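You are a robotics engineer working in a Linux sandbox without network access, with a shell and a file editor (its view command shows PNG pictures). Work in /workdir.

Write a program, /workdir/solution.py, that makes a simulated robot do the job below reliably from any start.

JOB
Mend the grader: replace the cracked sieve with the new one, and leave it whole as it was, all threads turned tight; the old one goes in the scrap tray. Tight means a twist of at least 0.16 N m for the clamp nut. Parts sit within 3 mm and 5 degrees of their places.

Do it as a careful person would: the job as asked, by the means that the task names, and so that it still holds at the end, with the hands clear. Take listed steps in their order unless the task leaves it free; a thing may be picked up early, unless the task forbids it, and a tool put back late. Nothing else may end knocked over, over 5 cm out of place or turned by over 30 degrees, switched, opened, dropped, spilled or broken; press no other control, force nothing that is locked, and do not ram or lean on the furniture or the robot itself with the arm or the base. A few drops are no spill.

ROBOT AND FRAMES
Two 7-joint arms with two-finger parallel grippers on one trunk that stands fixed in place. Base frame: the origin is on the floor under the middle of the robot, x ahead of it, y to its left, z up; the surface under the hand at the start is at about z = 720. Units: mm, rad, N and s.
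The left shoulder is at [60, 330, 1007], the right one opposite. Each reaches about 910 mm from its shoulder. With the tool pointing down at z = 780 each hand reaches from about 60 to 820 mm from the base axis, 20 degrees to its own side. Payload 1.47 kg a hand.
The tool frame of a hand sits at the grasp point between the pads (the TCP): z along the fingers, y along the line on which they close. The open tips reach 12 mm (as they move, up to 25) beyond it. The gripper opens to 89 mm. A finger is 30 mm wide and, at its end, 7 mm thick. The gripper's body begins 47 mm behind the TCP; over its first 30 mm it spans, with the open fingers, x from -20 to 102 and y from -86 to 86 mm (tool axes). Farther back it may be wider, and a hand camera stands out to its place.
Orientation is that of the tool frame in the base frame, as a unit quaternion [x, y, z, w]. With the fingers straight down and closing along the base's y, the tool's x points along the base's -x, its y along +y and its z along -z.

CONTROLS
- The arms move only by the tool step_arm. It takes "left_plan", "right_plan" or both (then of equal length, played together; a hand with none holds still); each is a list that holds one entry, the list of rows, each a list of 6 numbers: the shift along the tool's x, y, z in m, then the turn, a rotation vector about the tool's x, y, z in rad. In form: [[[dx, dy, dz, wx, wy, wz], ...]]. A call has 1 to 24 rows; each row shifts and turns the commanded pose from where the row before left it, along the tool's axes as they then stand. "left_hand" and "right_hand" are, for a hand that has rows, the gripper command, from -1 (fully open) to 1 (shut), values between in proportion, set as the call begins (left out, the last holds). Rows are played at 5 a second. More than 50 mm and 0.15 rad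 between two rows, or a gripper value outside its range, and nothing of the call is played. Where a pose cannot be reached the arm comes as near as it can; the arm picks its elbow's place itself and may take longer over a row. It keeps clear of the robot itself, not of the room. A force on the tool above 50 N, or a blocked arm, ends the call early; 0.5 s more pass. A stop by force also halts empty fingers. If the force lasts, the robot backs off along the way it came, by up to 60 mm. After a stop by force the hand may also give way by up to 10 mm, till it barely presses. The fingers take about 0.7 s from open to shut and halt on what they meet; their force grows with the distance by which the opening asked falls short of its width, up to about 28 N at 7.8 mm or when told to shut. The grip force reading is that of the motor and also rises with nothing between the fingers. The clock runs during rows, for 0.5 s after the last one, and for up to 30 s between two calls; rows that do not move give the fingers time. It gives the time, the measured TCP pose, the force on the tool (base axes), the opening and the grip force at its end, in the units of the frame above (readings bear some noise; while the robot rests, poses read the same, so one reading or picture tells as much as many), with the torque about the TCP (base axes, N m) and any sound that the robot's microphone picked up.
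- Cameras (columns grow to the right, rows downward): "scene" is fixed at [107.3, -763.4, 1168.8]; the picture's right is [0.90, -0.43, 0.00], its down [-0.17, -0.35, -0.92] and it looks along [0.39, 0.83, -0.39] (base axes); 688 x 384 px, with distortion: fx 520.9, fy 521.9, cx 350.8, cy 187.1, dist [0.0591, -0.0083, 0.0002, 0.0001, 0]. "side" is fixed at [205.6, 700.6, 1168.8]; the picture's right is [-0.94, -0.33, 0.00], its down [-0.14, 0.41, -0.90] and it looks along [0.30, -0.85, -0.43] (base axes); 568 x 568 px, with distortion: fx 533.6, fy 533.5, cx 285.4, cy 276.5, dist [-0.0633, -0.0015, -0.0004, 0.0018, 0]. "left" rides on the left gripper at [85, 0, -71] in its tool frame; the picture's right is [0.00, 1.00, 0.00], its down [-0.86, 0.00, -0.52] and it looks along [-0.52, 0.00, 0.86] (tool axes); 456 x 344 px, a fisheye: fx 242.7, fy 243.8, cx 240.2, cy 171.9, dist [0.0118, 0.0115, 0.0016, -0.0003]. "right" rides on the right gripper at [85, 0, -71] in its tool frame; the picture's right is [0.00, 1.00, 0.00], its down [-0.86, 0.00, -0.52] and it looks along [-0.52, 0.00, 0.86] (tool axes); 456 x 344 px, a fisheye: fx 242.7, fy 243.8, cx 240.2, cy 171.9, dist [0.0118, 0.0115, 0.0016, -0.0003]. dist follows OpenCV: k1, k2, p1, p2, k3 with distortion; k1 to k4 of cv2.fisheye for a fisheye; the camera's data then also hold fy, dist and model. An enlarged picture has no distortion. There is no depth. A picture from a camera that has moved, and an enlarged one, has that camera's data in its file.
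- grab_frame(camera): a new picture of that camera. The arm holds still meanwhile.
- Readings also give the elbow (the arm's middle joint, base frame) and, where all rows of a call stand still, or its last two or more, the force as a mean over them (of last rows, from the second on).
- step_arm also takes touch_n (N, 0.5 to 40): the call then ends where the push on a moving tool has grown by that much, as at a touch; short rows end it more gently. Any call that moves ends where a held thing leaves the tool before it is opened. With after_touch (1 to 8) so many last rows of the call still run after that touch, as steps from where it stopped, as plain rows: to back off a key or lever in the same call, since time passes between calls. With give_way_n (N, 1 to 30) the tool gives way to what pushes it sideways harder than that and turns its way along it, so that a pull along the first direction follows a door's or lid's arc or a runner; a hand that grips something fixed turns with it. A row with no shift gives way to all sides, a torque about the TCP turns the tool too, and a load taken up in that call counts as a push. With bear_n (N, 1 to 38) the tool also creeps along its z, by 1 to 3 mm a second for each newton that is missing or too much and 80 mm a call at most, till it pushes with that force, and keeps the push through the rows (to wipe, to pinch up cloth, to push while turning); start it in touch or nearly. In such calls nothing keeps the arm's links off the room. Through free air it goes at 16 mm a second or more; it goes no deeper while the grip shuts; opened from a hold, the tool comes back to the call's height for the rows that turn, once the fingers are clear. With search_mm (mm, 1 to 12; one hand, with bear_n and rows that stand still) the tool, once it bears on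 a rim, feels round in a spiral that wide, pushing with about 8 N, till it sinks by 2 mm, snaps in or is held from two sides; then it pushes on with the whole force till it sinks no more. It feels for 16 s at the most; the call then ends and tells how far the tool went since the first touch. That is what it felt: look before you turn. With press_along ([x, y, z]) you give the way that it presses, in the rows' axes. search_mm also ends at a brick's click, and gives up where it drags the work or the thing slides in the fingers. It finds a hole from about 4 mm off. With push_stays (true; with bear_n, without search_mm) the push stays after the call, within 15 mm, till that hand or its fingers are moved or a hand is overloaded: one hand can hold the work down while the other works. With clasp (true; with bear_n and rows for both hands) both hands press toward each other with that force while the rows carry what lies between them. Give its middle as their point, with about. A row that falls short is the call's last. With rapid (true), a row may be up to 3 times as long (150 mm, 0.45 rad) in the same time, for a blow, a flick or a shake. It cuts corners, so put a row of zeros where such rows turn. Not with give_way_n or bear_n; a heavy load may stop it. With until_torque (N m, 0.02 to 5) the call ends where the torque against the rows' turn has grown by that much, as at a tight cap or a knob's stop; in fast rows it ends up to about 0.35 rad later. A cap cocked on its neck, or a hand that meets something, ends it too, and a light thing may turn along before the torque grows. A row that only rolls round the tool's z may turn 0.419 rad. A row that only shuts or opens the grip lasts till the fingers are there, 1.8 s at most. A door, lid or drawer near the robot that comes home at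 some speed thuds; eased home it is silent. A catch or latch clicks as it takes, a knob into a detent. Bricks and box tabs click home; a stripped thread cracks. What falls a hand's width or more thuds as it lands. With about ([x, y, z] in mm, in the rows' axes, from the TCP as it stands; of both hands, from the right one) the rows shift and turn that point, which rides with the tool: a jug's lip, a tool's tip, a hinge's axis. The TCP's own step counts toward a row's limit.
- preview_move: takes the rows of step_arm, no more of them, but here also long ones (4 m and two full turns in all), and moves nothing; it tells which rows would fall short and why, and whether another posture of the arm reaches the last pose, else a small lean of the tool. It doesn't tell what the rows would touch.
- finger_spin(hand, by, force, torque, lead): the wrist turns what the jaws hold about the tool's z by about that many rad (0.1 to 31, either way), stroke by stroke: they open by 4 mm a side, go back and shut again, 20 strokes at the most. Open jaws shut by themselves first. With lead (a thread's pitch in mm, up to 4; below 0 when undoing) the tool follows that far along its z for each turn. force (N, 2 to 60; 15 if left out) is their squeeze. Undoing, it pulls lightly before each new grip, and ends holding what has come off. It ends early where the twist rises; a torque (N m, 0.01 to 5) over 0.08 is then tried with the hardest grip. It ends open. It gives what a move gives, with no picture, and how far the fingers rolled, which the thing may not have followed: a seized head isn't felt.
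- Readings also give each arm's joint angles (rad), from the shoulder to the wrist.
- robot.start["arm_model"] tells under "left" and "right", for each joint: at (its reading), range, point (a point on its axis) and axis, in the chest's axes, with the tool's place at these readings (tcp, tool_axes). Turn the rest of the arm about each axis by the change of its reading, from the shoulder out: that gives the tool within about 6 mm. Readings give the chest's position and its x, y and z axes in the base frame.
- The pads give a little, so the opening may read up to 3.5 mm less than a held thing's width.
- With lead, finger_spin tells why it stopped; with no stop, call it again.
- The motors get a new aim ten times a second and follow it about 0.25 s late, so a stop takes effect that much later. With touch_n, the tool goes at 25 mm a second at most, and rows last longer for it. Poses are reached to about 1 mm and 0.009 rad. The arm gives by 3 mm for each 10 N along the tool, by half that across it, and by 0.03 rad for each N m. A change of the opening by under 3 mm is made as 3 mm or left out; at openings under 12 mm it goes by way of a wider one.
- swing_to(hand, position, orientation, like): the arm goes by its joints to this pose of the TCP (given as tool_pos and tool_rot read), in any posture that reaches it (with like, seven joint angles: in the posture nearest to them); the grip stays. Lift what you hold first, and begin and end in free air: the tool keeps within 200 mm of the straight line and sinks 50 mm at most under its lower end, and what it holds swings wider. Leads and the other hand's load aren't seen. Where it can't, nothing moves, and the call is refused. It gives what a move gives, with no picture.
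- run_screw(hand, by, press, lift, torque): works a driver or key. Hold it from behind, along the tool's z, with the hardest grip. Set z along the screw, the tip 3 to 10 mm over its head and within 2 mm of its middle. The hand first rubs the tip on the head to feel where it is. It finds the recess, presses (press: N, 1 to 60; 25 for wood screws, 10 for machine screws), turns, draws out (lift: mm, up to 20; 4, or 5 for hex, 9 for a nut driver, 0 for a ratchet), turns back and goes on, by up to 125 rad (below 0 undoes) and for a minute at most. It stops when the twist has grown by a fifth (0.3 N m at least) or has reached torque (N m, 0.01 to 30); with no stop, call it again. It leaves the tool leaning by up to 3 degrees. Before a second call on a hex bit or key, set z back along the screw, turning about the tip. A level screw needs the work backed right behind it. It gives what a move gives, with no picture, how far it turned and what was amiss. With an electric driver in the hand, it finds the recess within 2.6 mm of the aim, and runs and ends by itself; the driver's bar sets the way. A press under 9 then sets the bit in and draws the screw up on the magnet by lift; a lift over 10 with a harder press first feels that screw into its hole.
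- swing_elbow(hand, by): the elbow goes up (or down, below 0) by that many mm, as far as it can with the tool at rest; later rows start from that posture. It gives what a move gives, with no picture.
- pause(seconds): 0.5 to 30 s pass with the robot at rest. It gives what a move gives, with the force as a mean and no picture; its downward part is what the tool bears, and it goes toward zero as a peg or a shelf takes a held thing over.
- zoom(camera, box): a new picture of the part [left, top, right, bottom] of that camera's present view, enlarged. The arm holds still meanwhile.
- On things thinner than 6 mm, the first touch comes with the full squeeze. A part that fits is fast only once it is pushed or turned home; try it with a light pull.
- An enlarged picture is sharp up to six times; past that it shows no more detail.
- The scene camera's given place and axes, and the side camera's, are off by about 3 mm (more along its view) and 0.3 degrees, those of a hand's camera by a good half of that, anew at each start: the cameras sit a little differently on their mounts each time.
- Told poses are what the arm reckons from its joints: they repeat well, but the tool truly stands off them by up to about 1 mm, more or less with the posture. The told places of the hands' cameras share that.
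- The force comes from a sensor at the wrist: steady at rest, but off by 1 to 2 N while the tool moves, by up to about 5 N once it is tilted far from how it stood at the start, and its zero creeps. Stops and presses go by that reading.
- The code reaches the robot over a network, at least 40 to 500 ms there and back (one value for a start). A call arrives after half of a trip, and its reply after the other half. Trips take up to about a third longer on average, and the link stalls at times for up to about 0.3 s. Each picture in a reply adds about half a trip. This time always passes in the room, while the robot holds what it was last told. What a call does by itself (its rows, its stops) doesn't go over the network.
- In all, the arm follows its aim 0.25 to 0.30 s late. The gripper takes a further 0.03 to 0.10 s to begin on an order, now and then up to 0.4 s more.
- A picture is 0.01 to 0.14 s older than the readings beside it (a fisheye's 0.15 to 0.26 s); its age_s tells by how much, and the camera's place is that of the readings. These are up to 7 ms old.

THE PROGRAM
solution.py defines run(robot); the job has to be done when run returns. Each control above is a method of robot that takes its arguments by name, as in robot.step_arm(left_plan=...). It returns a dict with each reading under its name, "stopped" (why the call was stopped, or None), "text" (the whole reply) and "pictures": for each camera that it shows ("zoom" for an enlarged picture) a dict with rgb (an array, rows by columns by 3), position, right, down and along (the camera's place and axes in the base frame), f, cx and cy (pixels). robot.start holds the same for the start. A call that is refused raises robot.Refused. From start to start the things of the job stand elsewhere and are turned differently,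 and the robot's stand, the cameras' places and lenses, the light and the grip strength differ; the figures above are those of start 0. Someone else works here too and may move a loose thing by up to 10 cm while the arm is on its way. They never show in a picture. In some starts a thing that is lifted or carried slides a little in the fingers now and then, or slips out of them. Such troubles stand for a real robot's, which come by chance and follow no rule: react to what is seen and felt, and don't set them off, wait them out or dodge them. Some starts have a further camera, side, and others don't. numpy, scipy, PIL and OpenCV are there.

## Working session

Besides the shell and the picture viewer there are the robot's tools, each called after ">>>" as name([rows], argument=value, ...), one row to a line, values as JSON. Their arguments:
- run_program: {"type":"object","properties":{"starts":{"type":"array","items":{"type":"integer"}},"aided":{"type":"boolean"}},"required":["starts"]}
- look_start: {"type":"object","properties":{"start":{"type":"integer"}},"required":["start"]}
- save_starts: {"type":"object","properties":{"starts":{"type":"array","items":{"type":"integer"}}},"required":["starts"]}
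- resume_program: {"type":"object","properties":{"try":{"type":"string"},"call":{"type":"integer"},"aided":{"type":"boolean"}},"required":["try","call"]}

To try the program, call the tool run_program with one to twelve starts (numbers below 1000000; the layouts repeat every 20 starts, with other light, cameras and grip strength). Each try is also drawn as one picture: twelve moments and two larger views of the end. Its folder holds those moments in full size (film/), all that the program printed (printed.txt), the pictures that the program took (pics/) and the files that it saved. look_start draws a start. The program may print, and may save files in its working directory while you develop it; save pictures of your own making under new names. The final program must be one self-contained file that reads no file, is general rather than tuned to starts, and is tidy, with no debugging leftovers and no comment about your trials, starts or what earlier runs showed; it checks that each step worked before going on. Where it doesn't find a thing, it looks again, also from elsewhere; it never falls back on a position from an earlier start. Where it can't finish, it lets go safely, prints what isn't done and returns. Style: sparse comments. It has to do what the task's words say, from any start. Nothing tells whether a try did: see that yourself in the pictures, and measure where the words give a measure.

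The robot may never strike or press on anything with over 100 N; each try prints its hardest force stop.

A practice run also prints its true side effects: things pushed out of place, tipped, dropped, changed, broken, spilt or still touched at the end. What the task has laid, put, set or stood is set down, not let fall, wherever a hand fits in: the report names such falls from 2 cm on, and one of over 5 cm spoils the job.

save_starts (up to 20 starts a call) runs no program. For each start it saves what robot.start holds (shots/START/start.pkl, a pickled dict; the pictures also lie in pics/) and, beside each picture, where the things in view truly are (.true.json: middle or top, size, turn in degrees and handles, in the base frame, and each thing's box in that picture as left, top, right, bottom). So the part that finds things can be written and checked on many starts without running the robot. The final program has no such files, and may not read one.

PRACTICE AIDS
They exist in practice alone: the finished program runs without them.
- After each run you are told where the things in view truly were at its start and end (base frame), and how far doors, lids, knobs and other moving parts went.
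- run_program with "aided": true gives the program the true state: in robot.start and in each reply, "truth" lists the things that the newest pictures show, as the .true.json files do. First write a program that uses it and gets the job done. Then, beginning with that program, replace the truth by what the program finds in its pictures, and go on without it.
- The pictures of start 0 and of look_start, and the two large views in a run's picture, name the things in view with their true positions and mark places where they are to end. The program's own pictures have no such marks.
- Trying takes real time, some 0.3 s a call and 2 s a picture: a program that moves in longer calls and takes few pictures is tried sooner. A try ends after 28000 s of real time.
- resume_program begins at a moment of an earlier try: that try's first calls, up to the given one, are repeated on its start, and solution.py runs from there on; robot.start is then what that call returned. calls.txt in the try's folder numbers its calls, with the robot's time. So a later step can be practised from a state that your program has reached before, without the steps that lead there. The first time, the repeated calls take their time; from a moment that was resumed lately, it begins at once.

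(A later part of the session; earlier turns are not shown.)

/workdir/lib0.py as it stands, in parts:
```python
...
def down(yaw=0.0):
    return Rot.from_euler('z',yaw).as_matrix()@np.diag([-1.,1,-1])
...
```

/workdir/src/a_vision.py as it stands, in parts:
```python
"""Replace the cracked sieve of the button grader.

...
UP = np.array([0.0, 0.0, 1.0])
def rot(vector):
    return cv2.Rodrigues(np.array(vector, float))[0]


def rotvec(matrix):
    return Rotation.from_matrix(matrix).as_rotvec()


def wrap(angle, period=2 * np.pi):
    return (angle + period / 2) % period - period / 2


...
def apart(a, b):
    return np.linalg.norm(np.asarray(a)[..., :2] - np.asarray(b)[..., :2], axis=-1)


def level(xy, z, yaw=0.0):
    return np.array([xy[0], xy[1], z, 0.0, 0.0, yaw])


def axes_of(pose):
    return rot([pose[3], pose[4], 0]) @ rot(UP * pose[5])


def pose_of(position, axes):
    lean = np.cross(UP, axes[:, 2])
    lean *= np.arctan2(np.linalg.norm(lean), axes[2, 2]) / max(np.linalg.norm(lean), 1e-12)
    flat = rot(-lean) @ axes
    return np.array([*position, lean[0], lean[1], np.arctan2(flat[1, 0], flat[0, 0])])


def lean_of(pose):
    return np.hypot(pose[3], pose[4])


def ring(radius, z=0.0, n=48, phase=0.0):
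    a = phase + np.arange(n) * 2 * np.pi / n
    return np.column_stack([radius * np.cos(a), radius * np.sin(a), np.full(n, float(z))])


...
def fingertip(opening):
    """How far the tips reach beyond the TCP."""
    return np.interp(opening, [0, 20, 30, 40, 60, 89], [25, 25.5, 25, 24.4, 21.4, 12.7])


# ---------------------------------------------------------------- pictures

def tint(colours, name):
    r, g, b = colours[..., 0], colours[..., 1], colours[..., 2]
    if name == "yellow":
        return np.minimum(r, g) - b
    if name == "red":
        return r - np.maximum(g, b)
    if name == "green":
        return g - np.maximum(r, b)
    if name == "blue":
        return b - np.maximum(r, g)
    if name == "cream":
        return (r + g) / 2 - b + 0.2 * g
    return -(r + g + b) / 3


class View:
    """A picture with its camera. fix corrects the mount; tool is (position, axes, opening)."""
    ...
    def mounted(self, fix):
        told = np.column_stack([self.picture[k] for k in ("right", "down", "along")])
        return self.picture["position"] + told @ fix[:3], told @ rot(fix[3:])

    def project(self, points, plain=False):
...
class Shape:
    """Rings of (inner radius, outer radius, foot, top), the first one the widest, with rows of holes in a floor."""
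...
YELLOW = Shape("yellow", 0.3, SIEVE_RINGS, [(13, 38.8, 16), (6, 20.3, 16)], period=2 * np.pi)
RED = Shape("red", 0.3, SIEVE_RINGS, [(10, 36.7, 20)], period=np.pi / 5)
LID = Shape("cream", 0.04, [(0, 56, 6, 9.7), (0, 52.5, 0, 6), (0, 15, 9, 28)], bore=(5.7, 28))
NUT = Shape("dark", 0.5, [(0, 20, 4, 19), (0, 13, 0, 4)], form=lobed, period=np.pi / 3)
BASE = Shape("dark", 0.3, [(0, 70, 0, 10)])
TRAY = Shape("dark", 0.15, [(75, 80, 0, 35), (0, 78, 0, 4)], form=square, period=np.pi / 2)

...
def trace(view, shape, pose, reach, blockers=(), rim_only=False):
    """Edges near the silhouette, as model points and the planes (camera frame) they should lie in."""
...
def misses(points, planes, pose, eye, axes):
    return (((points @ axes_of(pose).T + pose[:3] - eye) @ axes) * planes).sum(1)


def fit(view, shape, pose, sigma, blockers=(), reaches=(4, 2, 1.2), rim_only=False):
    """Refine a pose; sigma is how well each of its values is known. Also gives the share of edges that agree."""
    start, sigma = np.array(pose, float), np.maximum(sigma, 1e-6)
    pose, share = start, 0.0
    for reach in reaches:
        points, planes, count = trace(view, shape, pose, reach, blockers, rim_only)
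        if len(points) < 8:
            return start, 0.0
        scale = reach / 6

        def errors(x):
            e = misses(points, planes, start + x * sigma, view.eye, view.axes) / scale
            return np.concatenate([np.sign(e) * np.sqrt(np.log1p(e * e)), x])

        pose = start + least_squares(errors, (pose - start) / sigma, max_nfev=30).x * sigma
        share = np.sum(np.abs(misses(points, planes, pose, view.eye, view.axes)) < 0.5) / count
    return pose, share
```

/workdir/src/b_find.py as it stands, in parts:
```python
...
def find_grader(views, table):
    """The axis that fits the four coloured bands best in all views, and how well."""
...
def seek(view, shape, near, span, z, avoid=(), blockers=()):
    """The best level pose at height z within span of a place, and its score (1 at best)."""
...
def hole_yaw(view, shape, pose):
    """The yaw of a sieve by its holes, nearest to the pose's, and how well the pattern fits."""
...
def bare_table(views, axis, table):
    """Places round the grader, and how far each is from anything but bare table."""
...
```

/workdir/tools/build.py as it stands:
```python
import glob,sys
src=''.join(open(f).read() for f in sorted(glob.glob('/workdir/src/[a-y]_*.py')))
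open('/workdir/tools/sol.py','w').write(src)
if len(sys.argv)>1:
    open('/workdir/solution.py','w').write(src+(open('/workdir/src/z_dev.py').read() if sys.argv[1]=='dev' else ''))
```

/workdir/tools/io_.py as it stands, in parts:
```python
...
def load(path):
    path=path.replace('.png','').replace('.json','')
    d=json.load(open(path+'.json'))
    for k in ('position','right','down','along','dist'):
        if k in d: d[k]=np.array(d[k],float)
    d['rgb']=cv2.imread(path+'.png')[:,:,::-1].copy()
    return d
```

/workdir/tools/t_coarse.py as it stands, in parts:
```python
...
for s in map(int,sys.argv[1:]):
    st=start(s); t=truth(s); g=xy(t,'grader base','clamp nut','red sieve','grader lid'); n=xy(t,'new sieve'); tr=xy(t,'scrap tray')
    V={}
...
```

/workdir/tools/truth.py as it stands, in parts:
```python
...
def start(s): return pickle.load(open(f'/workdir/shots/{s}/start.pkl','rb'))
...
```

```bash
cd /workdir && sed -i 's/return (r + g) \/ 2 - b + 0.2 \* g/return 3 * g - 2 * b/' src/a_vision.py && sed -i 's/LID = Shape("cream", 0.04,/LID = Shape("cream", 0.08,/' src/a_vision.py && python - <<'EOF'
s=open('/workdir/src/a_vision.py').read()
s=s.replace('''TRAY = Shape(''','''COLUMN = Shape("dark", 0.3, [(0, 57, 12, 120)])
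TRAY = Shape(''')
s=s.replace('''def fit(view, shape''','''def softened(errors, reach):
    e = errors / (reach / 6)
    return np.sign(e) * np.sqrt(np.log1p(e * e))


def fit(view, shape''')
s=s.replace('''        scale = reach / 6

        def errors(x):
            e = misses(points, planes, start + x * sigma, view.eye, view.axes) / scale
            return np.concatenate([np.sign(e) * np.sqrt(np.log1p(e * e)), x])
''','''
        def errors(x):
            return np.append(softened(misses(points, planes, start + x * sigma, view.eye, view.axes), reach), x)
''')
s+='''

def fit_mount(views, items, rise):
    """Correct a hand camera's mount from views all round parts on one axis.

    items are (shape, pose, play, blockers); rise is how well their height is known.
    Gives the correction, the poses and the share of edges that agree in the worst view.
    """
    sigma = np.array([9, 9, rise] + [1.5] * 3 + [0.003] * 3
                     + [s for item in items for s in (item[2], item[2], 0.2, 0.2)])

    def unpack(x):
        x = x * sigma
        return x[3:9], [item[1] + level(x[:2] + own[:2], x[2] + own[2], own[3])
                        for item, own in zip(items, x[9:].reshape(-1, 4))]

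    def gaps(x):
        fix, poses = unpack(x)
        return [np.concatenate([misses(*edges[:2], pose, *view.mounted(fix)) for edges, pose in zip(row, poses)])
                for view, row in zip(views, seen)]

    x = np.zeros(len(sigma))
    for reach in (5, 3, 1.5, 1.2):
        fix, poses = unpack(x)
        for view in views:
            view.eye, view.axes = view.mounted(fix)
        seen = [[trace(view, item[0], pose, reach, item[3], True) for item, pose in zip(items, poses)]
                for view in views]
        x = least_squares(lambda x: np.append(0.3 * softened(np.concatenate(gaps(x)), reach), x), x, max_nfev=30).x
    shares = [np.sum(np.abs(e) < 0.5) / max(1, sum(edges[2] for edges in row)) for e, row in zip(gaps(x), seen)]
    return (*unpack(x), min(shares))
'''
open('/workdir/src/a_vision.py','w').write(s)
EOF
cat > src/c_arm.py <<'EOF'


# ---------------------------------------------------------------- arms

FLIP = np.diag([-1.0, 1.0, -1.0])
REACH = 680
PALM = 46
WRIST = (0.45, 5.4)


class Unfinished(Exception):
    """The job can't go on."""


class Lost(Exception):
    """A part is not where it should be, on its seat or in the fingers."""


def raised(pose, z):
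    return np.array([*pose[:2], z, *pose[3:]])


class Arm:
    """One arm. Its poses are written like a part's: zero lean points the fingers straight down."""

    def __init__(self, robot, name):
        self.robot, self.name, self.side = robot, name, 1 if name == "left" else -1
        self.reply = start = robot.start
        self.shoulder = start["chest position"] + start["arm_model"][name]["point"][0] @ np.array(start["chest axes"])
        self.fix = np.zeros(6)
        self.lens = View(start["pictures"][name], tool=self.tool())
        self.aim = level((0, 0), 0, self.yaw_at(self.read("tool_pos"), np.pi + self.roll()))
        self.aim = self.pose()
        self.held, self.resting = None, False

    def read(self, key):
        return np.array(self.reply[f"{self.name}_{key}"], float)

    def roll(self):
        return self.read("joint angles")[6]

    def tool(self):
        return self.read("tool_pos"), Rotation.from_quat(self.read("tool_rot")).as_matrix(), self.read("opening")

    def pose(self):
        position, axes, _ = self.tool()
        pose = pose_of(position, axes @ FLIP)
        pose[5] = self.aim[5] + wrap(pose[5] - self.aim[5])
        return pose

    def bearing(self, place):
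        return np.arctan2(place[1] - self.shoulder[1], place[0] - self.shoulder[0])

    def yaw_at(self, place, wrist=0.9):
        """The yaw there with the wrist this far from the end of its travel."""
        return self.bearing(place) + self.side * wrist

    def wrist_for(self, place, yaw):
        return self.side * (yaw - self.bearing(place)) % (2 * np.pi)

    def distance(self, place):
        return apart(place, self.shoulder)

    def step(self, rows, **options):
        self.reply = self.robot.step_arm(**{f"{self.name}_plan": [np.array(rows, float).tolist()]}, **options)
        self.resting = False
        return not self.reply["stopped"]

    def set_opening(self, width):
        self.step([[0] * 6], **{f"{self.name}_hand": float(np.clip(1 - width / 44.4, -1, 1))})
        return self.read("opening")

    def follow(self, poses, **options):
        """Go through the poses, one a row. False if something stopped the arm."""
        for first in range(0, len(poses), 24):
            path = [self.aim, *poses[first:first + 24]]
            frames = [axes_of(pose) @ FLIP for pose in path]
            rows = [[*(b[:3] - a[:3]) @ axes / 1000, *rotvec(axes.T @ turned)]
                    for a, b, axes, turned in zip(path, path[1:], frames, frames[1:])]
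            if not self.step(rows, **options):
                here = self.pose()
                self.aim = min(path, key=lambda pose: np.abs(pose - here) @ [1, 1, 1, 99, 99, 99])
                self.aim = raised(self.aim, here[2]) if apart(self.aim, here) < 1.5 else here
                self.aim[5] = here[5]
                self.check_hold()
                return False
            self.aim = np.array(path[-1])
        self.check_hold()
        return True

    def check_hold(self):
        if self.held and self.read("opening") < self.held.width - 8:
            raise Lost(f"the {self.held.name} has left the fingers")

    def go(self, goal):
        """A move through free air that eases in and out."""
        for _ in range(3):
            change = goal - self.aim
            rows = max(np.linalg.norm(change[:3]) / (30 if self.held else 45), np.linalg.norm(change[3:]) / 0.14)
            n = int(rows) + 3 if rows > 0.3 else 1
            speeds = np.minimum(np.minimum(np.arange(1, n + 1), np.arange(n, 0, -1)), 2)
            shares = [*np.cumsum(speeds) / speeds.sum(), 1, 1]
            if not self.follow([self.aim + share * change for share in shares]):
                raise Lost(f"the {self.name} arm was stopped on its way")
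            error = self.pose() - goal
            if np.linalg.norm(error[:3]) < 2.5 and np.linalg.norm(error[3:]) < 0.03:
                self.aim = goal + 0.4 * error
                return
            self.aim = self.pose()
        raise Unfinished(f"the {self.name} arm can't reach {np.round(goal[:3])}")

    def feel(self, z, stride=1.2, force=3):
        """Straight up or down to a height. False if it meets something first."""
        n = int(abs(z - self.aim[2]) / stride) + 1
        return self.follow([raised(self.aim, h) for h in np.linspace(self.aim[2], z, n + 1)[1:]], touch_n=force)

    def twist(self, angle, pitch=0.0, stride=0.4, **options):
        """Roll clockwise as seen from above, following a thread. Gives the angle turned."""
        before, n = self.roll(), int(abs(angle) / stride) + 1
        self.step([[0, 0, pitch * angle / n / (2000 * np.pi), 0, 0, angle / n]] * n, **options)
        turned = -self.side * (self.roll() - before)
        self.aim[5] -= turned
        here = self.pose()
        self.aim[5] = here[5] if self.reply["stopped"] else self.aim[5] + turned - angle
        self.aim[2] = here[2] if "bear_n" in options else self.aim[2] - pitch * turned / (2 * np.pi)
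        return turned

    def look(self, points=None):
        """The hand camera's whole view, or the part of it round these points."""
        tool = self.tool()
        if points is None:
            return View(self.robot.grab_frame(camera=self.name)["pictures"][self.name], self.fix, tool)
        position, axes, _ = self.lens.tool
        uv = self.lens.project((points - tool[0]) @ tool[1] @ axes.T + position)
        size = np.array(self.lens.rgb.shape[1::-1])
        low = np.clip(uv.min(0), 0, size - 40)
        box = [*low, *np.clip(uv.max(0), low + 40, size)]
        reply = self.robot.zoom(camera=self.name, box=[int(v) for v in box])
        return View(reply["pictures"]["zoom"], self.fix, tool)
EOF
cat > src/d_job.py <<'EOF'


# ---------------------------------------------------------------- the job

POST = 150
PITCH = 1.25
LEAD_IN = 4
TIGHT = 0.3
BODY = np.array([(x, y) for x in (-45, 0, 45) for y in (-88, 0, 88)] + [(x, y) for x in (80, 115) for y in (-35, 35)])


class Part:
    """seat: its foot above the table when on the post; width and depth: where the fingers take it."""

    def __init__(self, name, shape, seat=0, width=0, depth=0):
        self.name, self.shape, self.seat, self.width, self.depth = name, shape, seat, width, depth
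        self.pose = self.spot = self.grip = None
        self.on_post, self.yaw = False, None

    def around(self, margin):
        rim = ring(self.shape.radius + margin, 0, 12)
        return np.vstack([rim, rim + self.shape.height * UP]) + self.pose[:3]

    def note_grip(self, hand):
        self.grip = (self.pose[:3] - hand[:3]) @ axes_of(hand), axes_of(hand).T @ axes_of(self.pose)

    def carried_to(self, hand):
        self.pose = pose_of(hand[:3] + axes_of(hand) @ self.grip[0], axes_of(hand) @ self.grip[1])
        return self.pose

    def hand_for(self, place, yaw):
        """The hand's pose, at this yaw, that holds the part level at a place."""
        axes = rot(UP * (yaw + self.turn())) @ self.grip[1].T
        hand = pose_of(place[:3] - axes @ self.grip[0], axes)
        return np.array([*hand[:5], yaw])

    def turn(self):
        return pose_of(UP, self.grip[1])[5]


class Job:
    def __init__(self, robot):
        self.robot = robot
        self.arms = [Arm(robot, "left"), Arm(robot, "right")]
        self.table, self.axis = 720.0, None
        self.nut = Part("clamp nut", NUT, 139, 40, 26.5)
        self.lid = Part("lid", LID, 110, 30, 36)
        self.red = Part("red sieve", RED, 89, 20, 31.5)
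        self.old = Part("cracked sieve", YELLOW, 68, 20, 31.5)
        self.new = Part("new sieve", YELLOW, 68, 20, 33.5)
        self.tray = Part("scrap tray", TRAY)
        self.parts = [self.nut, self.lid, self.red, self.old, self.new]
        self.steps = [(self.nut, "table"), (self.lid, "table"), (self.red, "table"), (self.old, "tray"),
                      (self.new, "post"), (self.red, "post"), (self.lid, "post"), (self.nut, "post")]
        self.places = self.room = None

    def mend(self):
        self.survey()
        for k, arm in enumerate(a for a in sorted(self.arms, key=lambda a: -a.distance(self.axis))
                                if a.distance(self.axis) < REACH):
            self.calibrate(arm, touch=k == 0)
        while self.steps:
            self.shift(*self.steps[0])
            self.steps.pop(0)
        self.inspect()

    # ------------------------------------------------------------ getting about

    def rise(self, arm):
        if arm.aim[2] < self.table + POST + 50:
            arm.go(raised(arm.aim, self.table + POST + 55))

    def rest(self, arm):
        if not arm.resting:
            self.rise(arm)
            place = arm.shoulder[:2] + (270, 100 * arm.side)
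            arm.go(level(place, self.table + 280, arm.yaw_at(place)))
            arm.resting = True

    def travel(self, arm, goal):
        """Over the post's height to a pose, with the other arm out of the way."""
        for other in self.arms:
            if other is not arm:
                self.rest(other)
        if apart(arm.aim, goal) > 20 or abs(arm.aim[5] - goal[5]) > 0.3:
            self.rise(arm)
            if goal[2] < self.table + POST + 40:
                arm.go(raised(goal, self.table + POST + 55))
        arm.go(goal)

    def carrier(self, *places):
        arm = min(self.arms, key=lambda a: max(a.distance(p) for p in places))
        return arm if max(arm.distance(p) for p in places) < REACH else None

    def free_yaw(self, arm, place, turn=None):
        """A yaw that keeps the gripper's body off the stack and, turned further by turn, suits the post."""
        def cost(wrist):
            yaw = arm.yaw_at(place, wrist)
            body = place[:2] + BODY @ (rot(UP * yaw) @ FLIP)[:2, :2].T
            crowded = np.maximum(0, 80 - apart(body, self.axis)).sum() * (apart(place, self.axis) > 20)
            cells = np.clip(np.rint((body - self.places[0, 0, :2]) / 3).astype(int), 0, len(self.room) - 1)
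            behind = np.sum((self.room[tuple(cells.T)] == 0) & (body[:, 0] > self.axis[0] + 40)
                            & (apart(body, self.axis) > 100))
            blocked = turn is not None and not WRIST[0] < arm.wrist_for(self.axis, yaw + turn) < WRIST[1]
            return abs(wrist - 0.9) + 0.3 * crowded + behind + 100 * blocked

        return arm.yaw_at(place, min(np.arange(*WRIST, 0.075), key=cost))

    # ------------------------------------------------------------ finding things

    def overview(self, place, height=290):
        """A wide picture round a place from the nearer arm."""
        arm = min(self.arms, key=lambda a: a.distance(place))
        place = place - (70, 0)
        place = arm.shoulder[:2] + (place - arm.shoulder[:2]) * min(1, 600 / arm.distance(place))
        wrist = arm.wrist_for(place, 0)
        self.travel(arm, level(place, self.table + height, arm.yaw_at(place, wrist if 0.45 < wrist < 2 else 0.45)))
        return arm.look()

    def fixed_views(self):
        return [View(self.robot.grab_frame(camera=name)["pictures"][name])
                for name in self.robot.start["pictures"] if name not in ("left", "right")]

    def find_axis(self, views):
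        for place in ((500, 0), (500, 250), (500, -250), (650, 0), None):
            axis, score = find_grader(views, self.table)
            if score > 0.6:
                return self.set_axis(axis)
            if place:
                views = [self.overview(np.array(place, float))] + self.fixed_views()
        raise Unfinished("the grader was not found")

    def set_axis(self, axis):
        self.axis = np.array(axis[:2])
        for part in self.parts:
            if part.on_post:
                part.pose = level(self.axis, self.table + part.seat, 0 if part.pose is None else part.pose[5])

    def survey(self):
        for part in self.parts[:4]:
            part.on_post = True
        self.find_axis([arm.lens for arm in self.arms]
                       + [View(p) for name, p in self.robot.start["pictures"].items() if name not in ("left", "right")])
        views = [self.overview(self.axis + (-40, side * 170)) for side in (1, -1)]
        self.places, self.room = bare_table(views, self.axis, self.table)
        for thing in (self.tray, self.new):
            self.find(thing, views)
        for part in (self.lid, self.red, self.nut):
            part.spot = self.free_spot(part, [a for a in self.arms if a.distance(self.axis) < REACH])

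    def spot_in(self, view, thing, near, span):
        """Look for a loose thing in a view; on success its pose is brought up to date."""
        others = [p for p in self.parts if p is not thing and p.pose is not None and not p.on_post]
        avoid = [(p.pose, 60) for p in others if p.shape is thing.shape]
        options = [(near, span, self.table, avoid + [(self.axis, 50 + thing.shape.radius)])]
        if thing is not self.tray and apart(near, self.axis) < span and thing.pose is not None:
            options.append((self.axis, 6, self.table + thing.seat, []))
        pose, score = max((seek(view, thing.shape, *option) for option in options), key=lambda found: found[1])
        if score < 0.7:
            return False
        if thing.shape.form is plain and thing.pose is not None:
            pose[5] = thing.pose[5]
        thing.pose, thing.on_post = pose, pose[2] > self.table + 20
        return True

    def find(self, thing, views=()):
        """Find a loose thing: in the given views, round its last place, then all over the table."""
        if any(self.spot_in(view, thing, self.axis, 450)
               for view in sorted(views, key=lambda v: v.eye[1] * (-1 if thing is self.tray else 1))):
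            return
        last = self.axis if thing.pose is None else thing.pose[:2]
        for offset, span in (((0, 0), 130), ((60, 0), 190), ((-40, 150), 450), ((-40, -150), 450),
                             ((100, 150), 450), ((100, -150), 450), ((0, 320), 450), ((0, -320), 450)):
            view = self.overview(last + offset, 240 if span < 200 else 290)
            if self.spot_in(view, thing, last, span):
                return
        raise Unfinished(f"the {thing.name} was not found")

    def free_spot(self, part, arms, every=False):
        """A bare place on the table that one of the arms reaches, or every one of them."""
        room = self.room.copy()
        for other in self.parts + [self.tray]:
            for place in (other.spot, None if other.on_post else other.pose):
                if other is not part and place is not None:
                    room = np.minimum(room, apart(self.places, place) - min(other.shape.radius, 90) - 4)
        room = np.minimum(room, apart(self.places, self.axis) - 74)
        need = max(part.shape.radius, 45)
        distances = [arm.distance(self.places) for arm in arms]
        distance = np.max(distances, 0) if every else np.min(distances, 0)
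        worth = (np.minimum(room, need + 16) - 0.03 * apart(self.places, self.axis)
                 - 0.1 * np.clip(self.places[..., 0] - self.axis[0], 0, 120) - 0.2 * np.maximum(0, distance - 590))
        worth[(room < need - 2) | (distance > REACH - 10)] = -np.inf
        if not np.isfinite(worth.max()):
            raise Unfinished(f"there is no room to set the {part.name} down")
        return self.places.reshape(-1, 3)[worth.argmax(), :2]

    # ------------------------------------------------------------ measuring

    def column(self):
        return [(COLUMN, level(self.axis, self.table))]

    def base_points(self, arm):
        return level(self.axis, self.table)[:3] + ring(80, 0, 24)

    def sight_post(self, view, blockers=(), reaches=(5, 2.5, 1.5)):
        """Bring the post's place up to date by the base plate."""
        pose, share = fit(view, BASE, level(self.axis, self.table), [5, 5, 0, 0, 0, 0],
                          self.column() + list(blockers), reaches)
        if share > 0.5:
            self.set_axis(pose)
        return share > 0.5

    def calibrate(self, arm, touch):
        """Views from all round the stack give its axis and the camera's true mount; a touch gives the table."""
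        for _ in range(3):
            views = []
            for wrist in (4.9, 2.8, 0.9):
                self.travel(arm, level(self.axis, self.table + POST + 45, arm.yaw_at(self.axis, wrist)))
                views.append(arm.look(np.vstack([self.base_points(arm), self.lid.around(12)])))
            found = [seek(view, NUT, self.axis, 30, self.nut.pose[2]) for view in views]
            nut = max(found, key=lambda f: f[1])[0]
            self.set_axis(np.median([f[0] for f in found], 0))
            self.nut.pose[5] = nut[5]
            fix, poses, share = self.fit_stack(views, 3 if touch else 0.1)
            if share > 0.45:
                break
            self.find_axis([self.overview(self.axis)] + self.fixed_views())
        else:
            raise Unfinished("the grader could not be measured")
        self.table = poses[0][2]
        self.set_axis(poses[0])
        if touch:
            top = self.nut.pose[2] + 20 + fingertip(0)
            arm.go(level(self.axis, top + 8, arm.aim[5]))
            arm.set_opening(0)
            if not arm.feel(top - 6, 1.0, 2) and abs(arm.pose()[2] - top) < 5:
                self.table += arm.pose()[2] - top
            arm.go(raised(arm.aim, top + 15))
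            arm.set_opening(89)
            self.set_axis(self.axis)
            fix, poses, share = self.fit_stack(views, 0.1)
            self.set_axis(poses[0])
        arm.fix = fix

    def fit_stack(self, views, rise):
        nut = [(NUT, self.nut.pose)]
        return fit_mount(views, [(BASE, level(self.axis, self.table), 0.05, self.column()),
                                 (LID, self.lid.pose, 0.5, nut), (NUT, self.nut.pose, 0.05, ())], rise)

    def sight(self, arm, part):
        """Measure a part at rest under the hand. Gives how far it is from where it was believed to be."""
        before = part.pose.copy()
        points = part.around(12)
        view = arm.look(np.vstack([points, self.base_points(arm)]) if part.on_post else points)
        if part.on_post:
            if not self.sight_post(view):
                self.find_axis([self.overview(self.axis)] + self.fixed_views())
                return np.inf
            guess = part.pose.copy()
        else:
            guess = seek(view, part.shape, before, 14, before[2])[0]
        if part is self.nut:
            guess[5] = seek(view, NUT, guess, 2, guess[2])[0][5]
            pose, share = fit(view, NUT, guess, [3, 3, 0.1, 0, 0, 0.2])
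        else:
            guess[3:] = before[3:]
            pose, share = fit(view, part.shape, guess, [3, 3, 1, 0.02, 0.02, 0], reaches=(5, 2.5, 1.2), rim_only=True)
        if share < 0.45:
            raise Lost(f"the {part.name} is not where it was")
        if part.shape.holes:
            yaw, match = hole_yaw(view, part.shape, pose)
            pose[5] = yaw if match > 0.4 else pose[5]
        part.pose = pose
        return apart(pose, before)

    def sight_held(self, arm, part, also=()):
        """Measure how a part sits in the fingers. Gives the view, and whether that was clear."""
        hand = arm.pose()
        guess = part.carried_to(hand)
        view = arm.look(np.vstack([part.around(8), *also]))
        if part is self.nut:
            pose, share = fit(view, NUT, guess, [1.5, 1.5, 1.5, 0.01, 0.01, 0.2])
        else:
            pose, share = fit(view, part.shape, guess, [3, 3, 3, 0.06, 0.06, 0], (), (7, 3, 1.5, 1.2), True)
        if share > 0.4:
            if part.shape.holes:
                yaw, match = hole_yaw(view, part.shape, pose)
                pose[5] = yaw if match > 0.4 else pose[5]
            part.pose = pose
            part.note_grip(hand)
        return view, share > 0.4

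    # ------------------------------------------------------------ handling

    def shift(self, part, goal):
        """Bring a part to the table, the tray or the post, finding it again whenever it gets away."""
        for _ in range(8):
            try:
                if goal == "table" and not part.on_post:
                    return
                target = {"table": part.spot, "tray": self.tray.pose, "post": self.axis}[goal]
                arm = self.carrier(part.pose, target)
                if arm is None:
                    self.hand_over(part)
                    continue
                self.take(arm, part, goal == "post")
                if goal == "post":
                    done = self.mount(arm, part)
                else:
                    done = self.scrap(arm, part) if goal == "tray" else self.park(arm, part)
                if done:
                    return
            except Lost as why:
                print(f"{why}: looking again")
                self.let_go()
                self.find(part)
        raise Unfinished(f"the {part.name} could not be brought to the {goal}")

    def hand_over(self, part):
        arm = self.carrier(part.pose)
        if arm is None:
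            raise Unfinished(f"the {part.name} is out of reach")
        part.spot = self.free_spot(part, self.arms, every=True)
        self.take(arm, part, False)
        self.park(arm, part)

    def take(self, arm, part, for_post):
        opening, yaw = part.width + 28, None
        for _ in range(5):
            turn = part.yaw - part.pose[5] if for_post and part.yaw is not None else None
            best = self.free_yaw(arm, part.pose, turn)
            yaw = best if yaw is None or abs(best - yaw) > 0.1 else yaw
            top = self.table + POST if part.on_post else part.pose[2] + part.shape.height
            self.travel(arm, level(part.pose, max(top + 38, part.pose[2] + 65), yaw))
            if abs(arm.read("opening") - opening) > 4:
                arm.set_opening(opening)
            moved = self.sight(arm, part)
            turn = part.yaw - part.pose[5] if for_post and part.yaw is not None else None
            if moved < 6 and abs(self.free_yaw(arm, part.pose, turn) - yaw) <= 0.1:
                break
        else:
            raise Lost(f"the {part.name} would not keep its place")
        if part.on_post and part.yaw is None and part is not self.nut:
            part.yaw = part.pose[5]
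            if part is self.old:
                self.new.yaw = part.yaw
        lean = part.pose[3:5] if lean_of(part.pose) > 0.04 and not part.on_post else (0, 0)
        hand = np.array([*part.pose[:3] + part.depth * axes_of([0, 0, 0, *lean, 0])[:, 2], *lean, yaw])
        if part.on_post:
            hand[:3] = *self.axis, max(self.table + part.seat + part.depth, self.table + POST - PALM - 2)
        arm.go(raised(hand, arm.aim[2]))
        if not (arm.feel(hand[2] + 7, 5, 4) and arm.feel(hand[2])):
            if arm.aim[2] > hand[2] + 4.5:
                raise Lost(f"the fingers met something above the {part.name}")
            arm.go(raised(arm.aim, arm.aim[2] + 0.8))
        if self.sight(arm, part) > 3:
            raise Lost(f"the {part.name} has moved")
        if not -4 < arm.set_opening(0) - part.width < 3:
            arm.set_opening(opening)
            raise Lost(f"the fingers did not get the {part.name}")
        part.note_grip(arm.pose())
        arm.held = part
        if part.on_post:
            if part is self.nut:
                self.unscrew(arm)
            clear = arm.aim[2] + POST - part.seat + 8
            if not (arm.feel(arm.aim[2] + 7, 1.5, 5) and arm.feel(clear, 5, 6)):
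                raise Lost(f"the {part.name} sticks on the post")
        part.on_post = False

    def release(self, arm, part):
        part.carried_to(arm.pose())
        arm.held = None
        arm.set_opening(part.width + 20)
        arm.go(raised(arm.aim, max(arm.aim[2] + 35, self.table + POST + 40 if part.on_post else 0)))

    def set_down(self, arm, part, place, floor):
        """Lower a part till it stands at the floor's height and let go. False if it meets something else."""
        hand = part.hand_for(level(place, floor), arm.aim[5])
        arm.go(raised(hand, arm.aim[2]))
        if arm.feel(hand[2] + 8, 5, 4) and not arm.feel(hand[2] - 8) and abs(arm.aim[2] - hand[2]) < 4:
            self.release(arm, part)
            part.pose = level(part.pose, floor, part.pose[5])
            return True
        arm.go(raised(arm.aim, hand[2] + 50))
        return False

    def park(self, arm, part):
        for _ in range(4):
            if part.spot is None or arm.distance(part.spot) > REACH:
                part.spot = self.free_spot(part, [arm])
            self.travel(arm, part.hand_for(level(part.spot, self.table + 45), self.free_yaw(arm, part.spot)))
            self.sight_held(arm, part)
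            if self.set_down(arm, part, part.spot, self.table):
                part.spot = None
                return True
            self.room = np.minimum(self.room, np.maximum(0, apart(self.places, part.spot) - 20))
            part.spot = None
        raise Unfinished(f"the {part.name} could not be set down")

    def scrap(self, arm, part):
        tray = self.tray
        for _ in range(4):
            self.travel(arm, part.hand_for(level(tray.pose, self.table + 175), self.free_yaw(arm, tray.pose)))
            held = [(part.shape, part.carried_to(arm.pose()))]
            pose, score = seek(arm.look(), TRAY, tray.pose, 130, self.table, blockers=held)
            if score < 0.6 or arm.distance(pose) > REACH:
                break
            tray.pose = pose
            self.travel(arm, part.hand_for(level(pose, self.table + 50), self.free_yaw(arm, pose)))
            view, _ = self.sight_held(arm, part, [tray.around(5)])
            pose, share = fit(view, TRAY, pose, [5, 5, 0, 0, 0, 0.1], [(part.shape, part.pose)], (7, 3, 1.5))
            if share > 0.4:
                tray.pose = pose
                if self.set_down(arm, part, pose, self.table + 4):
                    return True
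        self.park(arm, part)
        self.find(tray)
        return False

    def mount(self, arm, part):
        """Thread a held part on the post and seat it. False if it has to be done over."""
        top = self.table + POST
        entry = LEAD_IN - 1.5 if part is self.nut else 9
        for attempt in range(4):
            wrist = 0.9 if part.yaw is None else arm.wrist_for(self.axis, part.yaw - part.turn())
            if not self.line_up(arm, part, wrist):
                return not self.park(arm, part)
            hand = part.hand_for(level(self.axis, top), arm.aim[5])
            arm.go(raised(hand, hand[2] + 4))
            arm.feel(hand[2] - entry - 4)
            if attempt and arm.aim[2] > hand[2] - entry:
                arm.step([[0] * 6] * 3, bear_n=5, search_mm=3)
                arm.aim = arm.pose()
            if arm.aim[2] < hand[2] - entry:
                break
            arm.go(raised(arm.aim, hand[2] + 12))
        else:
            return not self.park(arm, part)
        if part is self.nut:
            return self.screw_on(arm)
        self.seat(arm, part)
        part.on_post = True
        self.release(arm, part)
        self.set_axis(self.axis)
        self.sight(arm, part)
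        turned = wrap(part.pose[5] - part.yaw, part.shape.period or 2 * np.pi)
        return abs(part.pose[2] - self.table - part.seat) < 2.5 and abs(turned) < 0.06

    def line_up(self, arm, part, wrist):
        """Hover over the post till one picture shows both the part and the base as expected."""
        for _ in range(5):
            if arm.distance(self.axis) > REACH + 15:
                return False
            yaw = arm.yaw_at(self.axis, wrist)
            hand = part.hand_for(level(self.axis, self.table + POST + 14), yaw)
            self.travel(arm, hand)
            view, clear = self.sight_held(arm, part, [self.base_points(arm)])
            if not clear or lean_of(pose_of(UP, part.grip[1])) > 0.15:
                return False
            if not self.sight_post(view, [(part.shape, part.pose)]):
                self.find_axis([arm.look()] + self.fixed_views())
                continue
            if part.yaw is not None:
                yaw += wrap(part.yaw - part.turn() - yaw, part.shape.period or 2 * np.pi)
                wrist += arm.side * (yaw - arm.yaw_at(self.axis, wrist))
                if not WRIST[0] - 0.25 < wrist < WRIST[1] + 0.25:
                    return False
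            better = part.hand_for(level(self.axis, self.table + POST + 14), yaw)
            if np.linalg.norm(better[:3] - hand[:3]) < 2.5 and np.linalg.norm(better[3:] - hand[3:]) < 0.04:
                arm.aim[5] = arm.aim[5]
                arm.go(better) if abs(better[5] - hand[5]) > 0.01 else None
                return True
        return False

    def seat(self, arm, part):
        """Down the post till the part rests, or the palm is just above the post's tip."""
        hand = part.hand_for(level(self.axis, self.table + part.seat), arm.aim[5])
        lowest = max(hand[2] - 3, self.table + POST - PALM + 1)
        for nudge in np.vstack([ring(0, 0, 2), ring(0.8, 0, 4)]):
            if arm.aim[2] > hand[2] + 12 and not arm.feel(hand[2] + 10, 5, 4):
                pass
            elif arm.feel(lowest) or arm.aim[2] < hand[2] + 2.5:
                return
            arm.go(np.array([*(hand[:2] + nudge[:2]), arm.aim[2] + 2, *hand[3:]]))
        raise Lost(f"the {part.name} does not go down the post")

    # ------------------------------------------------------------ the thread

    def regrip(self, arm, roll):
        """Open, roll the wrist to this angle and take the nut again."""
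        arm.held = None
        arm.set_opening(self.nut.width + 14)
        arm.twist(-arm.side * (roll - arm.roll()))
        arm.go(level(self.axis, arm.aim[2], arm.aim[5]))
        if not -4 < arm.set_opening(0) - self.nut.width < 3:
            raise Lost("the fingers did not get the clamp nut")
        arm.held = self.nut

    def unscrew(self, arm):
        thread = (POST - LEAD_IN - self.nut.seat + 1.5) / PITCH * 2 * np.pi
        turned = 0.0
        for stroke in range(14):
            self.regrip(arm, -2.45 * arm.side)
            if stroke == 0:
                height = arm.aim[2]
                turned -= arm.twist(-0.9, stride=0.1, bear_n=8)
                arm.go(raised(arm.aim, arm.aim[2] + 1))
                turned -= arm.twist(-3.9, PITCH)
                arm.aim[2] = min(arm.aim[2], height + 1.5)
            else:
                turned -= arm.twist(-4.8, PITCH)
            if turned > thread:
                height = arm.aim[2]
                self.regrip(arm, -2.2)
                if arm.feel(height + 5, 0.7, 3):
                    self.nut.pose[2] = arm.pose()[2] - self.nut.depth
                    self.nut.pose[5] = seek(arm.look(self.nut.around(8)), NUT, self.axis, 2, self.nut.pose[2])[0][5]
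                    self.nut.note_grip(arm.pose())
                    return
                arm.go(raised(arm.aim, height))
        raise Unfinished("the clamp nut does not come off")

    def screw_on(self, arm):
        self.nut.on_post = True
        for stroke in range(14):
            self.regrip(arm, 2.45 * arm.side)
            arm.twist(4.8, PITCH, 0.3, until_torque=0.1)
            if arm.reply["stopped"]:
                break
        for _ in range(3):
            self.regrip(arm, 0.6 * arm.side)
            arm.step([[0] * 6] * 4, bear_n=10, push_stays=True)
            turned = arm.twist(1.1, stride=0.05, bear_n=10, until_torque=TIGHT)
            if arm.reply["stopped"]:
                break
        print(f"Clamp nut: twist {arm.read('wrist_torque')[2]:.2f} N m")
        self.nut.note_grip(arm.pose())
        self.release(arm, self.nut)
        self.set_axis(self.axis)
        return True

    # ------------------------------------------------------------ ending

    def inspect(self):
        for arm in self.arms:
            self.rest(arm)

    def let_go(self):
        for arm in self.arms:
            part = arm.held
            if part:
                if arm.read("opening") > part.width - 8:
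                    arm.feel(self.table + part.depth - 8, 3, 3)
                arm.held = None
                arm.set_opening(part.width + 20)
            self.rise(arm)


def run(robot):
    job = Job(robot)
    try:
        job.mend()
        print("The grader is mended.")
    except (Unfinished, Lost, robot.Refused) as why:
        print(f"Stopped: {why}.")
        print("Not done: " + ", ".join(f"{part.name} to the {goal}" for part, goal in job.steps))
        job.let_go()
EOF
cat > src/z_dev.py <<'EOF'


# ================================================================ practice harness
import pickle, traceback, os, sys, time
np.set_printoptions(precision=2, suppress=True, linewidth=200)
REPLAY = None


def _pack(reply):
    out = dict(reply)
    out["pictures"] = {k: {**p, "rgb": cv2.imencode(".png", np.asarray(p["rgb"]))[1]} for k, p in reply.get("pictures", {}).items()}
    return out


def _unpack(reply):
    out = dict(reply)
    out["pictures"] = {k: {**p, "rgb": cv2.imdecode(p["rgb"], 1)} for k, p in reply.get("pictures", {}).items()}
    return out


class Spy:
    def __init__(self, robot, replay=None):
        self.robot, self.Refused, self.log, self.n, self.t = robot, robot.Refused, [], 0, 0
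        self.queue = []
        self.start = robot.start
        if replay:
            log = pickle.load(open(replay[0], "rb"))
            self.start, self.queue = _unpack(log[0][2]), log[1:replay[1] + 1]
        self.log.append(("start", {}, _pack(self.start)))

    def __getattr__(self, name):
        def call(**kw):
            self.n += 1
            if self.queue:
                was, _, reply = self.queue.pop(0)
                assert was == name, (self.n, was, name)
                reply = _unpack(reply)
            else:
                reply = getattr(self.robot, name)(**kw)
            self.log.append((name, kw, _pack(reply)))
            self.t = reply.get("t", self.t)
            if name == "step_arm":
                h = "left" if "left_plan" in kw else "right"
                extra = [l for l in reply["text"].split("\n") if not l.startswith(("left_", "right_", "chest", "t:", "left joints allow", "stops so far", "right joints allow")) and "changed by as much" not in l]
                opts = {k: v for k, v in kw.items() if "plan" not in k}
                if VERBOSE or extra:
                    print(f"   #{self.n} t{self.t} {h[0]} {len(kw[h + '_plan'][0])}r {opts} p{reply[h + '_tool_pos']} F{reply[h + '_wrist_force']} T{reply[h + '_wrist_torque'][2]} o{reply[h + '_opening']} j{reply[h + '_joint angles'][6]} {'STOP' if reply['stopped'] else ''} {extra or ''}")
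            elif "truth" in reply:
                print(f"   #{self.n} truth", [(t["name"].replace(" sieve", "").replace("grader ", ""), *[int(c) for c in t["centre"][:2]], int(t["foot_top_z"][0]), int(t["yaw"]), t["tilt"]) for t in reply["truth"] if "centre" in t and t["name"] in ("new sieve", "cracked sieve", "red sieve", "grader lid", "clamp nut", "grader base", "scrap tray")])
            return reply
        return call


VERBOSE = True
_names = {id(v): k for k, v in list(globals().items()) if isinstance(v, Shape)}
_p = lambda p: f"[{p[0]:.2f} {p[1]:.2f} {p[2]:.2f} | {np.degrees(p[3]):.1f} {np.degrees(p[4]):.1f} {np.degrees(p[5]):.1f}]"


def _watch(name, text):
    inner = globals()[name]

    def outer(*a, **k):
        r = inner(*a, **k)
        print(f" #{SPY.n} {name}", text(a, r))
        return r
    globals()[name] = outer


_watch("fit", lambda a, r: f"{_names[id(a[1])]} {_p(a[2])} -> {_p(r[0])} share {r[1]:.2f}")
_watch("seek", lambda a, r: f"{_names[id(a[1])]} span {a[3]} -> {_p(r[0])} score {r[1]:.2f}")
_watch("hole_yaw", lambda a, r: f"{np.degrees(r[0]):.1f} match {r[1]:.2f}")
_watch("find_grader", lambda a, r: f"{r[0]} {r[1]:.2f}")
_watch("fit_mount", lambda a, r: f"fix {r[0][:3]} {r[0][3:] * 1000} {[_p(p) for p in r[1]]} share {r[2]:.2f}")
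for _n in ("calibrate", "take", "park", "scrap", "mount", "seat", "unscrew", "screw_on", "find", "hand_over", "let_go", "inspect"):
    def _wrap(inner, n=_n):
        def outer(self, *a, **k):
            print(f"== #{SPY.n} t{SPY.t} {n}", [getattr(x, "name", x) for x in a if not isinstance(x, list)])
            return inner(self, *a, **k)
        return outer
    setattr(Job, _n, _wrap(getattr(Job, _n)))
_run = run


def run(robot):
    global SPY
    SPY = Spy(robot, REPLAY)
    try:
        _run(SPY)
    except Exception:
        print(traceback.format_exc())
    finally:
        if not getattr(robot, "offline", False):
            pickle.dump(SPY.log, open("log.pkl", "wb"))
EOF
python tools/build.py dev && python -c "import solution"
```

```text
(no output)
```

>>> run_program(starts=[1], aided=true)

```text
start 1: the program ran to its end; ended at 568 s after 308 calls; force stops 0; side effects: none; picture: runs/017_start1/film.png
truly, at the start (base frame, mm): green sieve middle [607.0, 50.0, 759.0], turned -90.0 degrees; blue sieve middle [607.0, 50.0, 780.0], turned -90.0 degrees; new sieve middle [506.0, -111.0, 733.0], turned -163.0 degrees; red sieve middle [607.0, 50.0, 822.0], turned -90.0 degrees; grader lid middle [607.0, 50.0, 844.0], turned -90.0 degrees; clamp nut middle [607.0, 50.0, 869.0], turned -90.0 degrees; cracked sieve middle [607.0, 50.0, 801.0], turned -90.0 degrees; scrap tray top [706.0, 242.0, 724.0], turned -87.0 degrees; red plug middle [494.0, -296.0, 726.0], turned 0.0 degrees; blue plug middle [588.0, -324.0, 726.0], turned 0.0 degrees; grader base middle [607.0, 50.0, 795.0], turned -90.0 degrees; black plug middle [447.0, -406.0, 726.0], turned 0.0 degrees
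truly, at the end (base frame, mm): green sieve middle [607.0, 50.0, 759.0], turned -90.0 degrees; blue sieve middle [607.0, 50.0, 780.0], turned -90.0 degrees; new sieve middle [607.0, 50.0, 801.0], turned -89.0 degrees; red sieve middle [608.0, 50.0, 822.0], turned -92.0 degrees; grader lid middle [607.0, 50.0, 844.0], turned -89.0 degrees; clamp nut middle [607.0, 50.0, 868.0], turned -65.0 degrees; cracked sieve middle [708.0, 244.0, 737.0], turned -78.0 degrees; scrap tray top [706.0, 242.0, 724.0], turned -87.0 degrees; black plug middle [447.0, -406.0, 726.0], turned 0.0 degrees; red plug middle [494.0, -296.0, 726.0], turned 0.0 degrees; green plug middle [541.0, -497.0, 726.0], turned 0.0 degrees; thumb nut middle [547.0, 480.0, 728.0], turned -90.0 degrees; thumb nut middle [547.0, 560.0, 728.0], turned -90.0 degrees; blue plug middle [588.0, -324.0, 726.0], turned 0.0 degrees; spindle middle [697.0, 475.0, 765.0], turned -90.0 degrees
23.2 r 1r {'right_hand': 1.0} p[607.4, 49.8, 880.9] F[-0.1, -1.6, 0.7] T0.01 o39.6 j-2.304  
   #288 t528.9 r 17r {'until_torque': 0.1} p[607.2, 50.3, 879.9] F[0.7, -0.5, 3.4] T0.05 o39.6 j2.353  
   #289 t529.8 r 1r {'right_hand': -0.21621621621621623} p[607.4, 50.1, 878.7] F[0.6, -0.5, 0.1] T0.02 o54.4 j2.353  
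   #290 t533.0 r 13r {} p[607.6, 50.3, 879.2] F[0.3, -0.6, -0.3] T0.01 o54.4 j-2.311  
   #291 t534.2 r 3r {} p[607.4, 50.0, 878.8] F[0.3, -0.7, 0.2] T0.01 o54.4 j-2.306  
   #292 t535.8 r 1r {'right_hand': 1.0} p[607.4, 49.8, 879.0] F[-2.1, -2.9, 0.8] T0.02 o39.6 j-2.306  
   #293 t539.8 r 17r {'until_torque': 0.1} p[607.3, 50.0, 877.9] F[0.1, 0.3, 2.8] T0.01 o39.6 j2.344  
   #294 t540.8 r 1r {'right_hand': -0.21621621621621623} p[607.2, 50.1, 877.1] F[0.5, -0.5, 0.2] T0.0 o54.4 j2.344  
   #295 t543.9 r 12r {} p[607.3, 50.2, 876.7] F[0.5, -0.6, 0.3] T0.0 o54.4 j-2.306  
   #296 t545.1 r 3r {} p[607.3, 50.5, 877.0] F[0.8, -0.4, 0.1] T0.0 o54.4 j-2.302  
   #297 t546.6 r 1r {'right_hand': 1.0} p[607.0, 50.1, 877.1] F[-1.4, -2.4, 1.0] T0.02 o39.6 j-2.302  
   #298 t549.9 r 17r {'until_torque': 0.1} p[607.3, 49.8, 876.4] F[-0.7, -2.4, 0.4] T-0.08 o39.6 j0.37 STOP ['stopped in row 11 (right hand): the torque grew by the amount asked; the commanded pose is now the measured one']
   #299 t550.9 r 1r {'right_hand': -0.21621621621621623} p[607.3, 49.9, 876.5] F[0.6, -0.6, 0.4] T0.0 o54.4 j0.37  
   #300 t552.2 r 3r {} p[607.3, 49.7, 876.3] F[0.5, -0.5, 0.2] T0.01 o54.4 j-0.579  
   #301 t553.4 r 3r {} p[607.6, 49.6, 876.7] F[0.6, -0.4, 0.6] T0.01 o54.4 j-0.576  
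   #302 t554.5 r 1r {'right_hand': 1.0} p[607.4, 49.9, 876.8] F[-0.5, -0.1, 1.3] T0.12 o39.6 j-0.578  
   #303 t555.9 r 4r {'bear_n': 10, 'push_stays': True} p[607.4, 49.9, 876.7] F[-2.5, -2.3, 9.0] T-0.04 o39.6 j-0.578  
   #304 t560.6 r 23r {'bear_n': 10, 'until_torque': 0.3} p[607.4, 49.9, 876.6] F[1.6, -0.8, 0.1] T-0.07 o39.6 j-0.192 STOP ['stopped in row 9 (right hand): the torque grew by the amount asked; the commanded pose is now the measured one']
Clamp nut: twist -0.07 N m
   #305 t561.6 r 1r {'right_hand': -0.3513513513513513} p[607.4, 49.9, 876.6] F[0.7, -0.5, 0.3] T0.0 o60.3 j-0.192  
   #306 t563.2 r 5r {} p[607.4, 49.9, 911.6] F[0.3, -0.3, 0.3] T0.0 o60.3 j-0.168  
== #306 t563.2 inspect []
   #307 t564.4 r 3r {} p[607.3, 49.9, 923.1] F[0.3, -0.2, 0.2] T0.0 o60.3 j-0.157  
   #308 t568.3 r 17r {} p[331.8, -431.0, 997.9] F[0.7, -0.6, 0.0] T0.01 o60.3 j-2.487  
The grader is mended.
```

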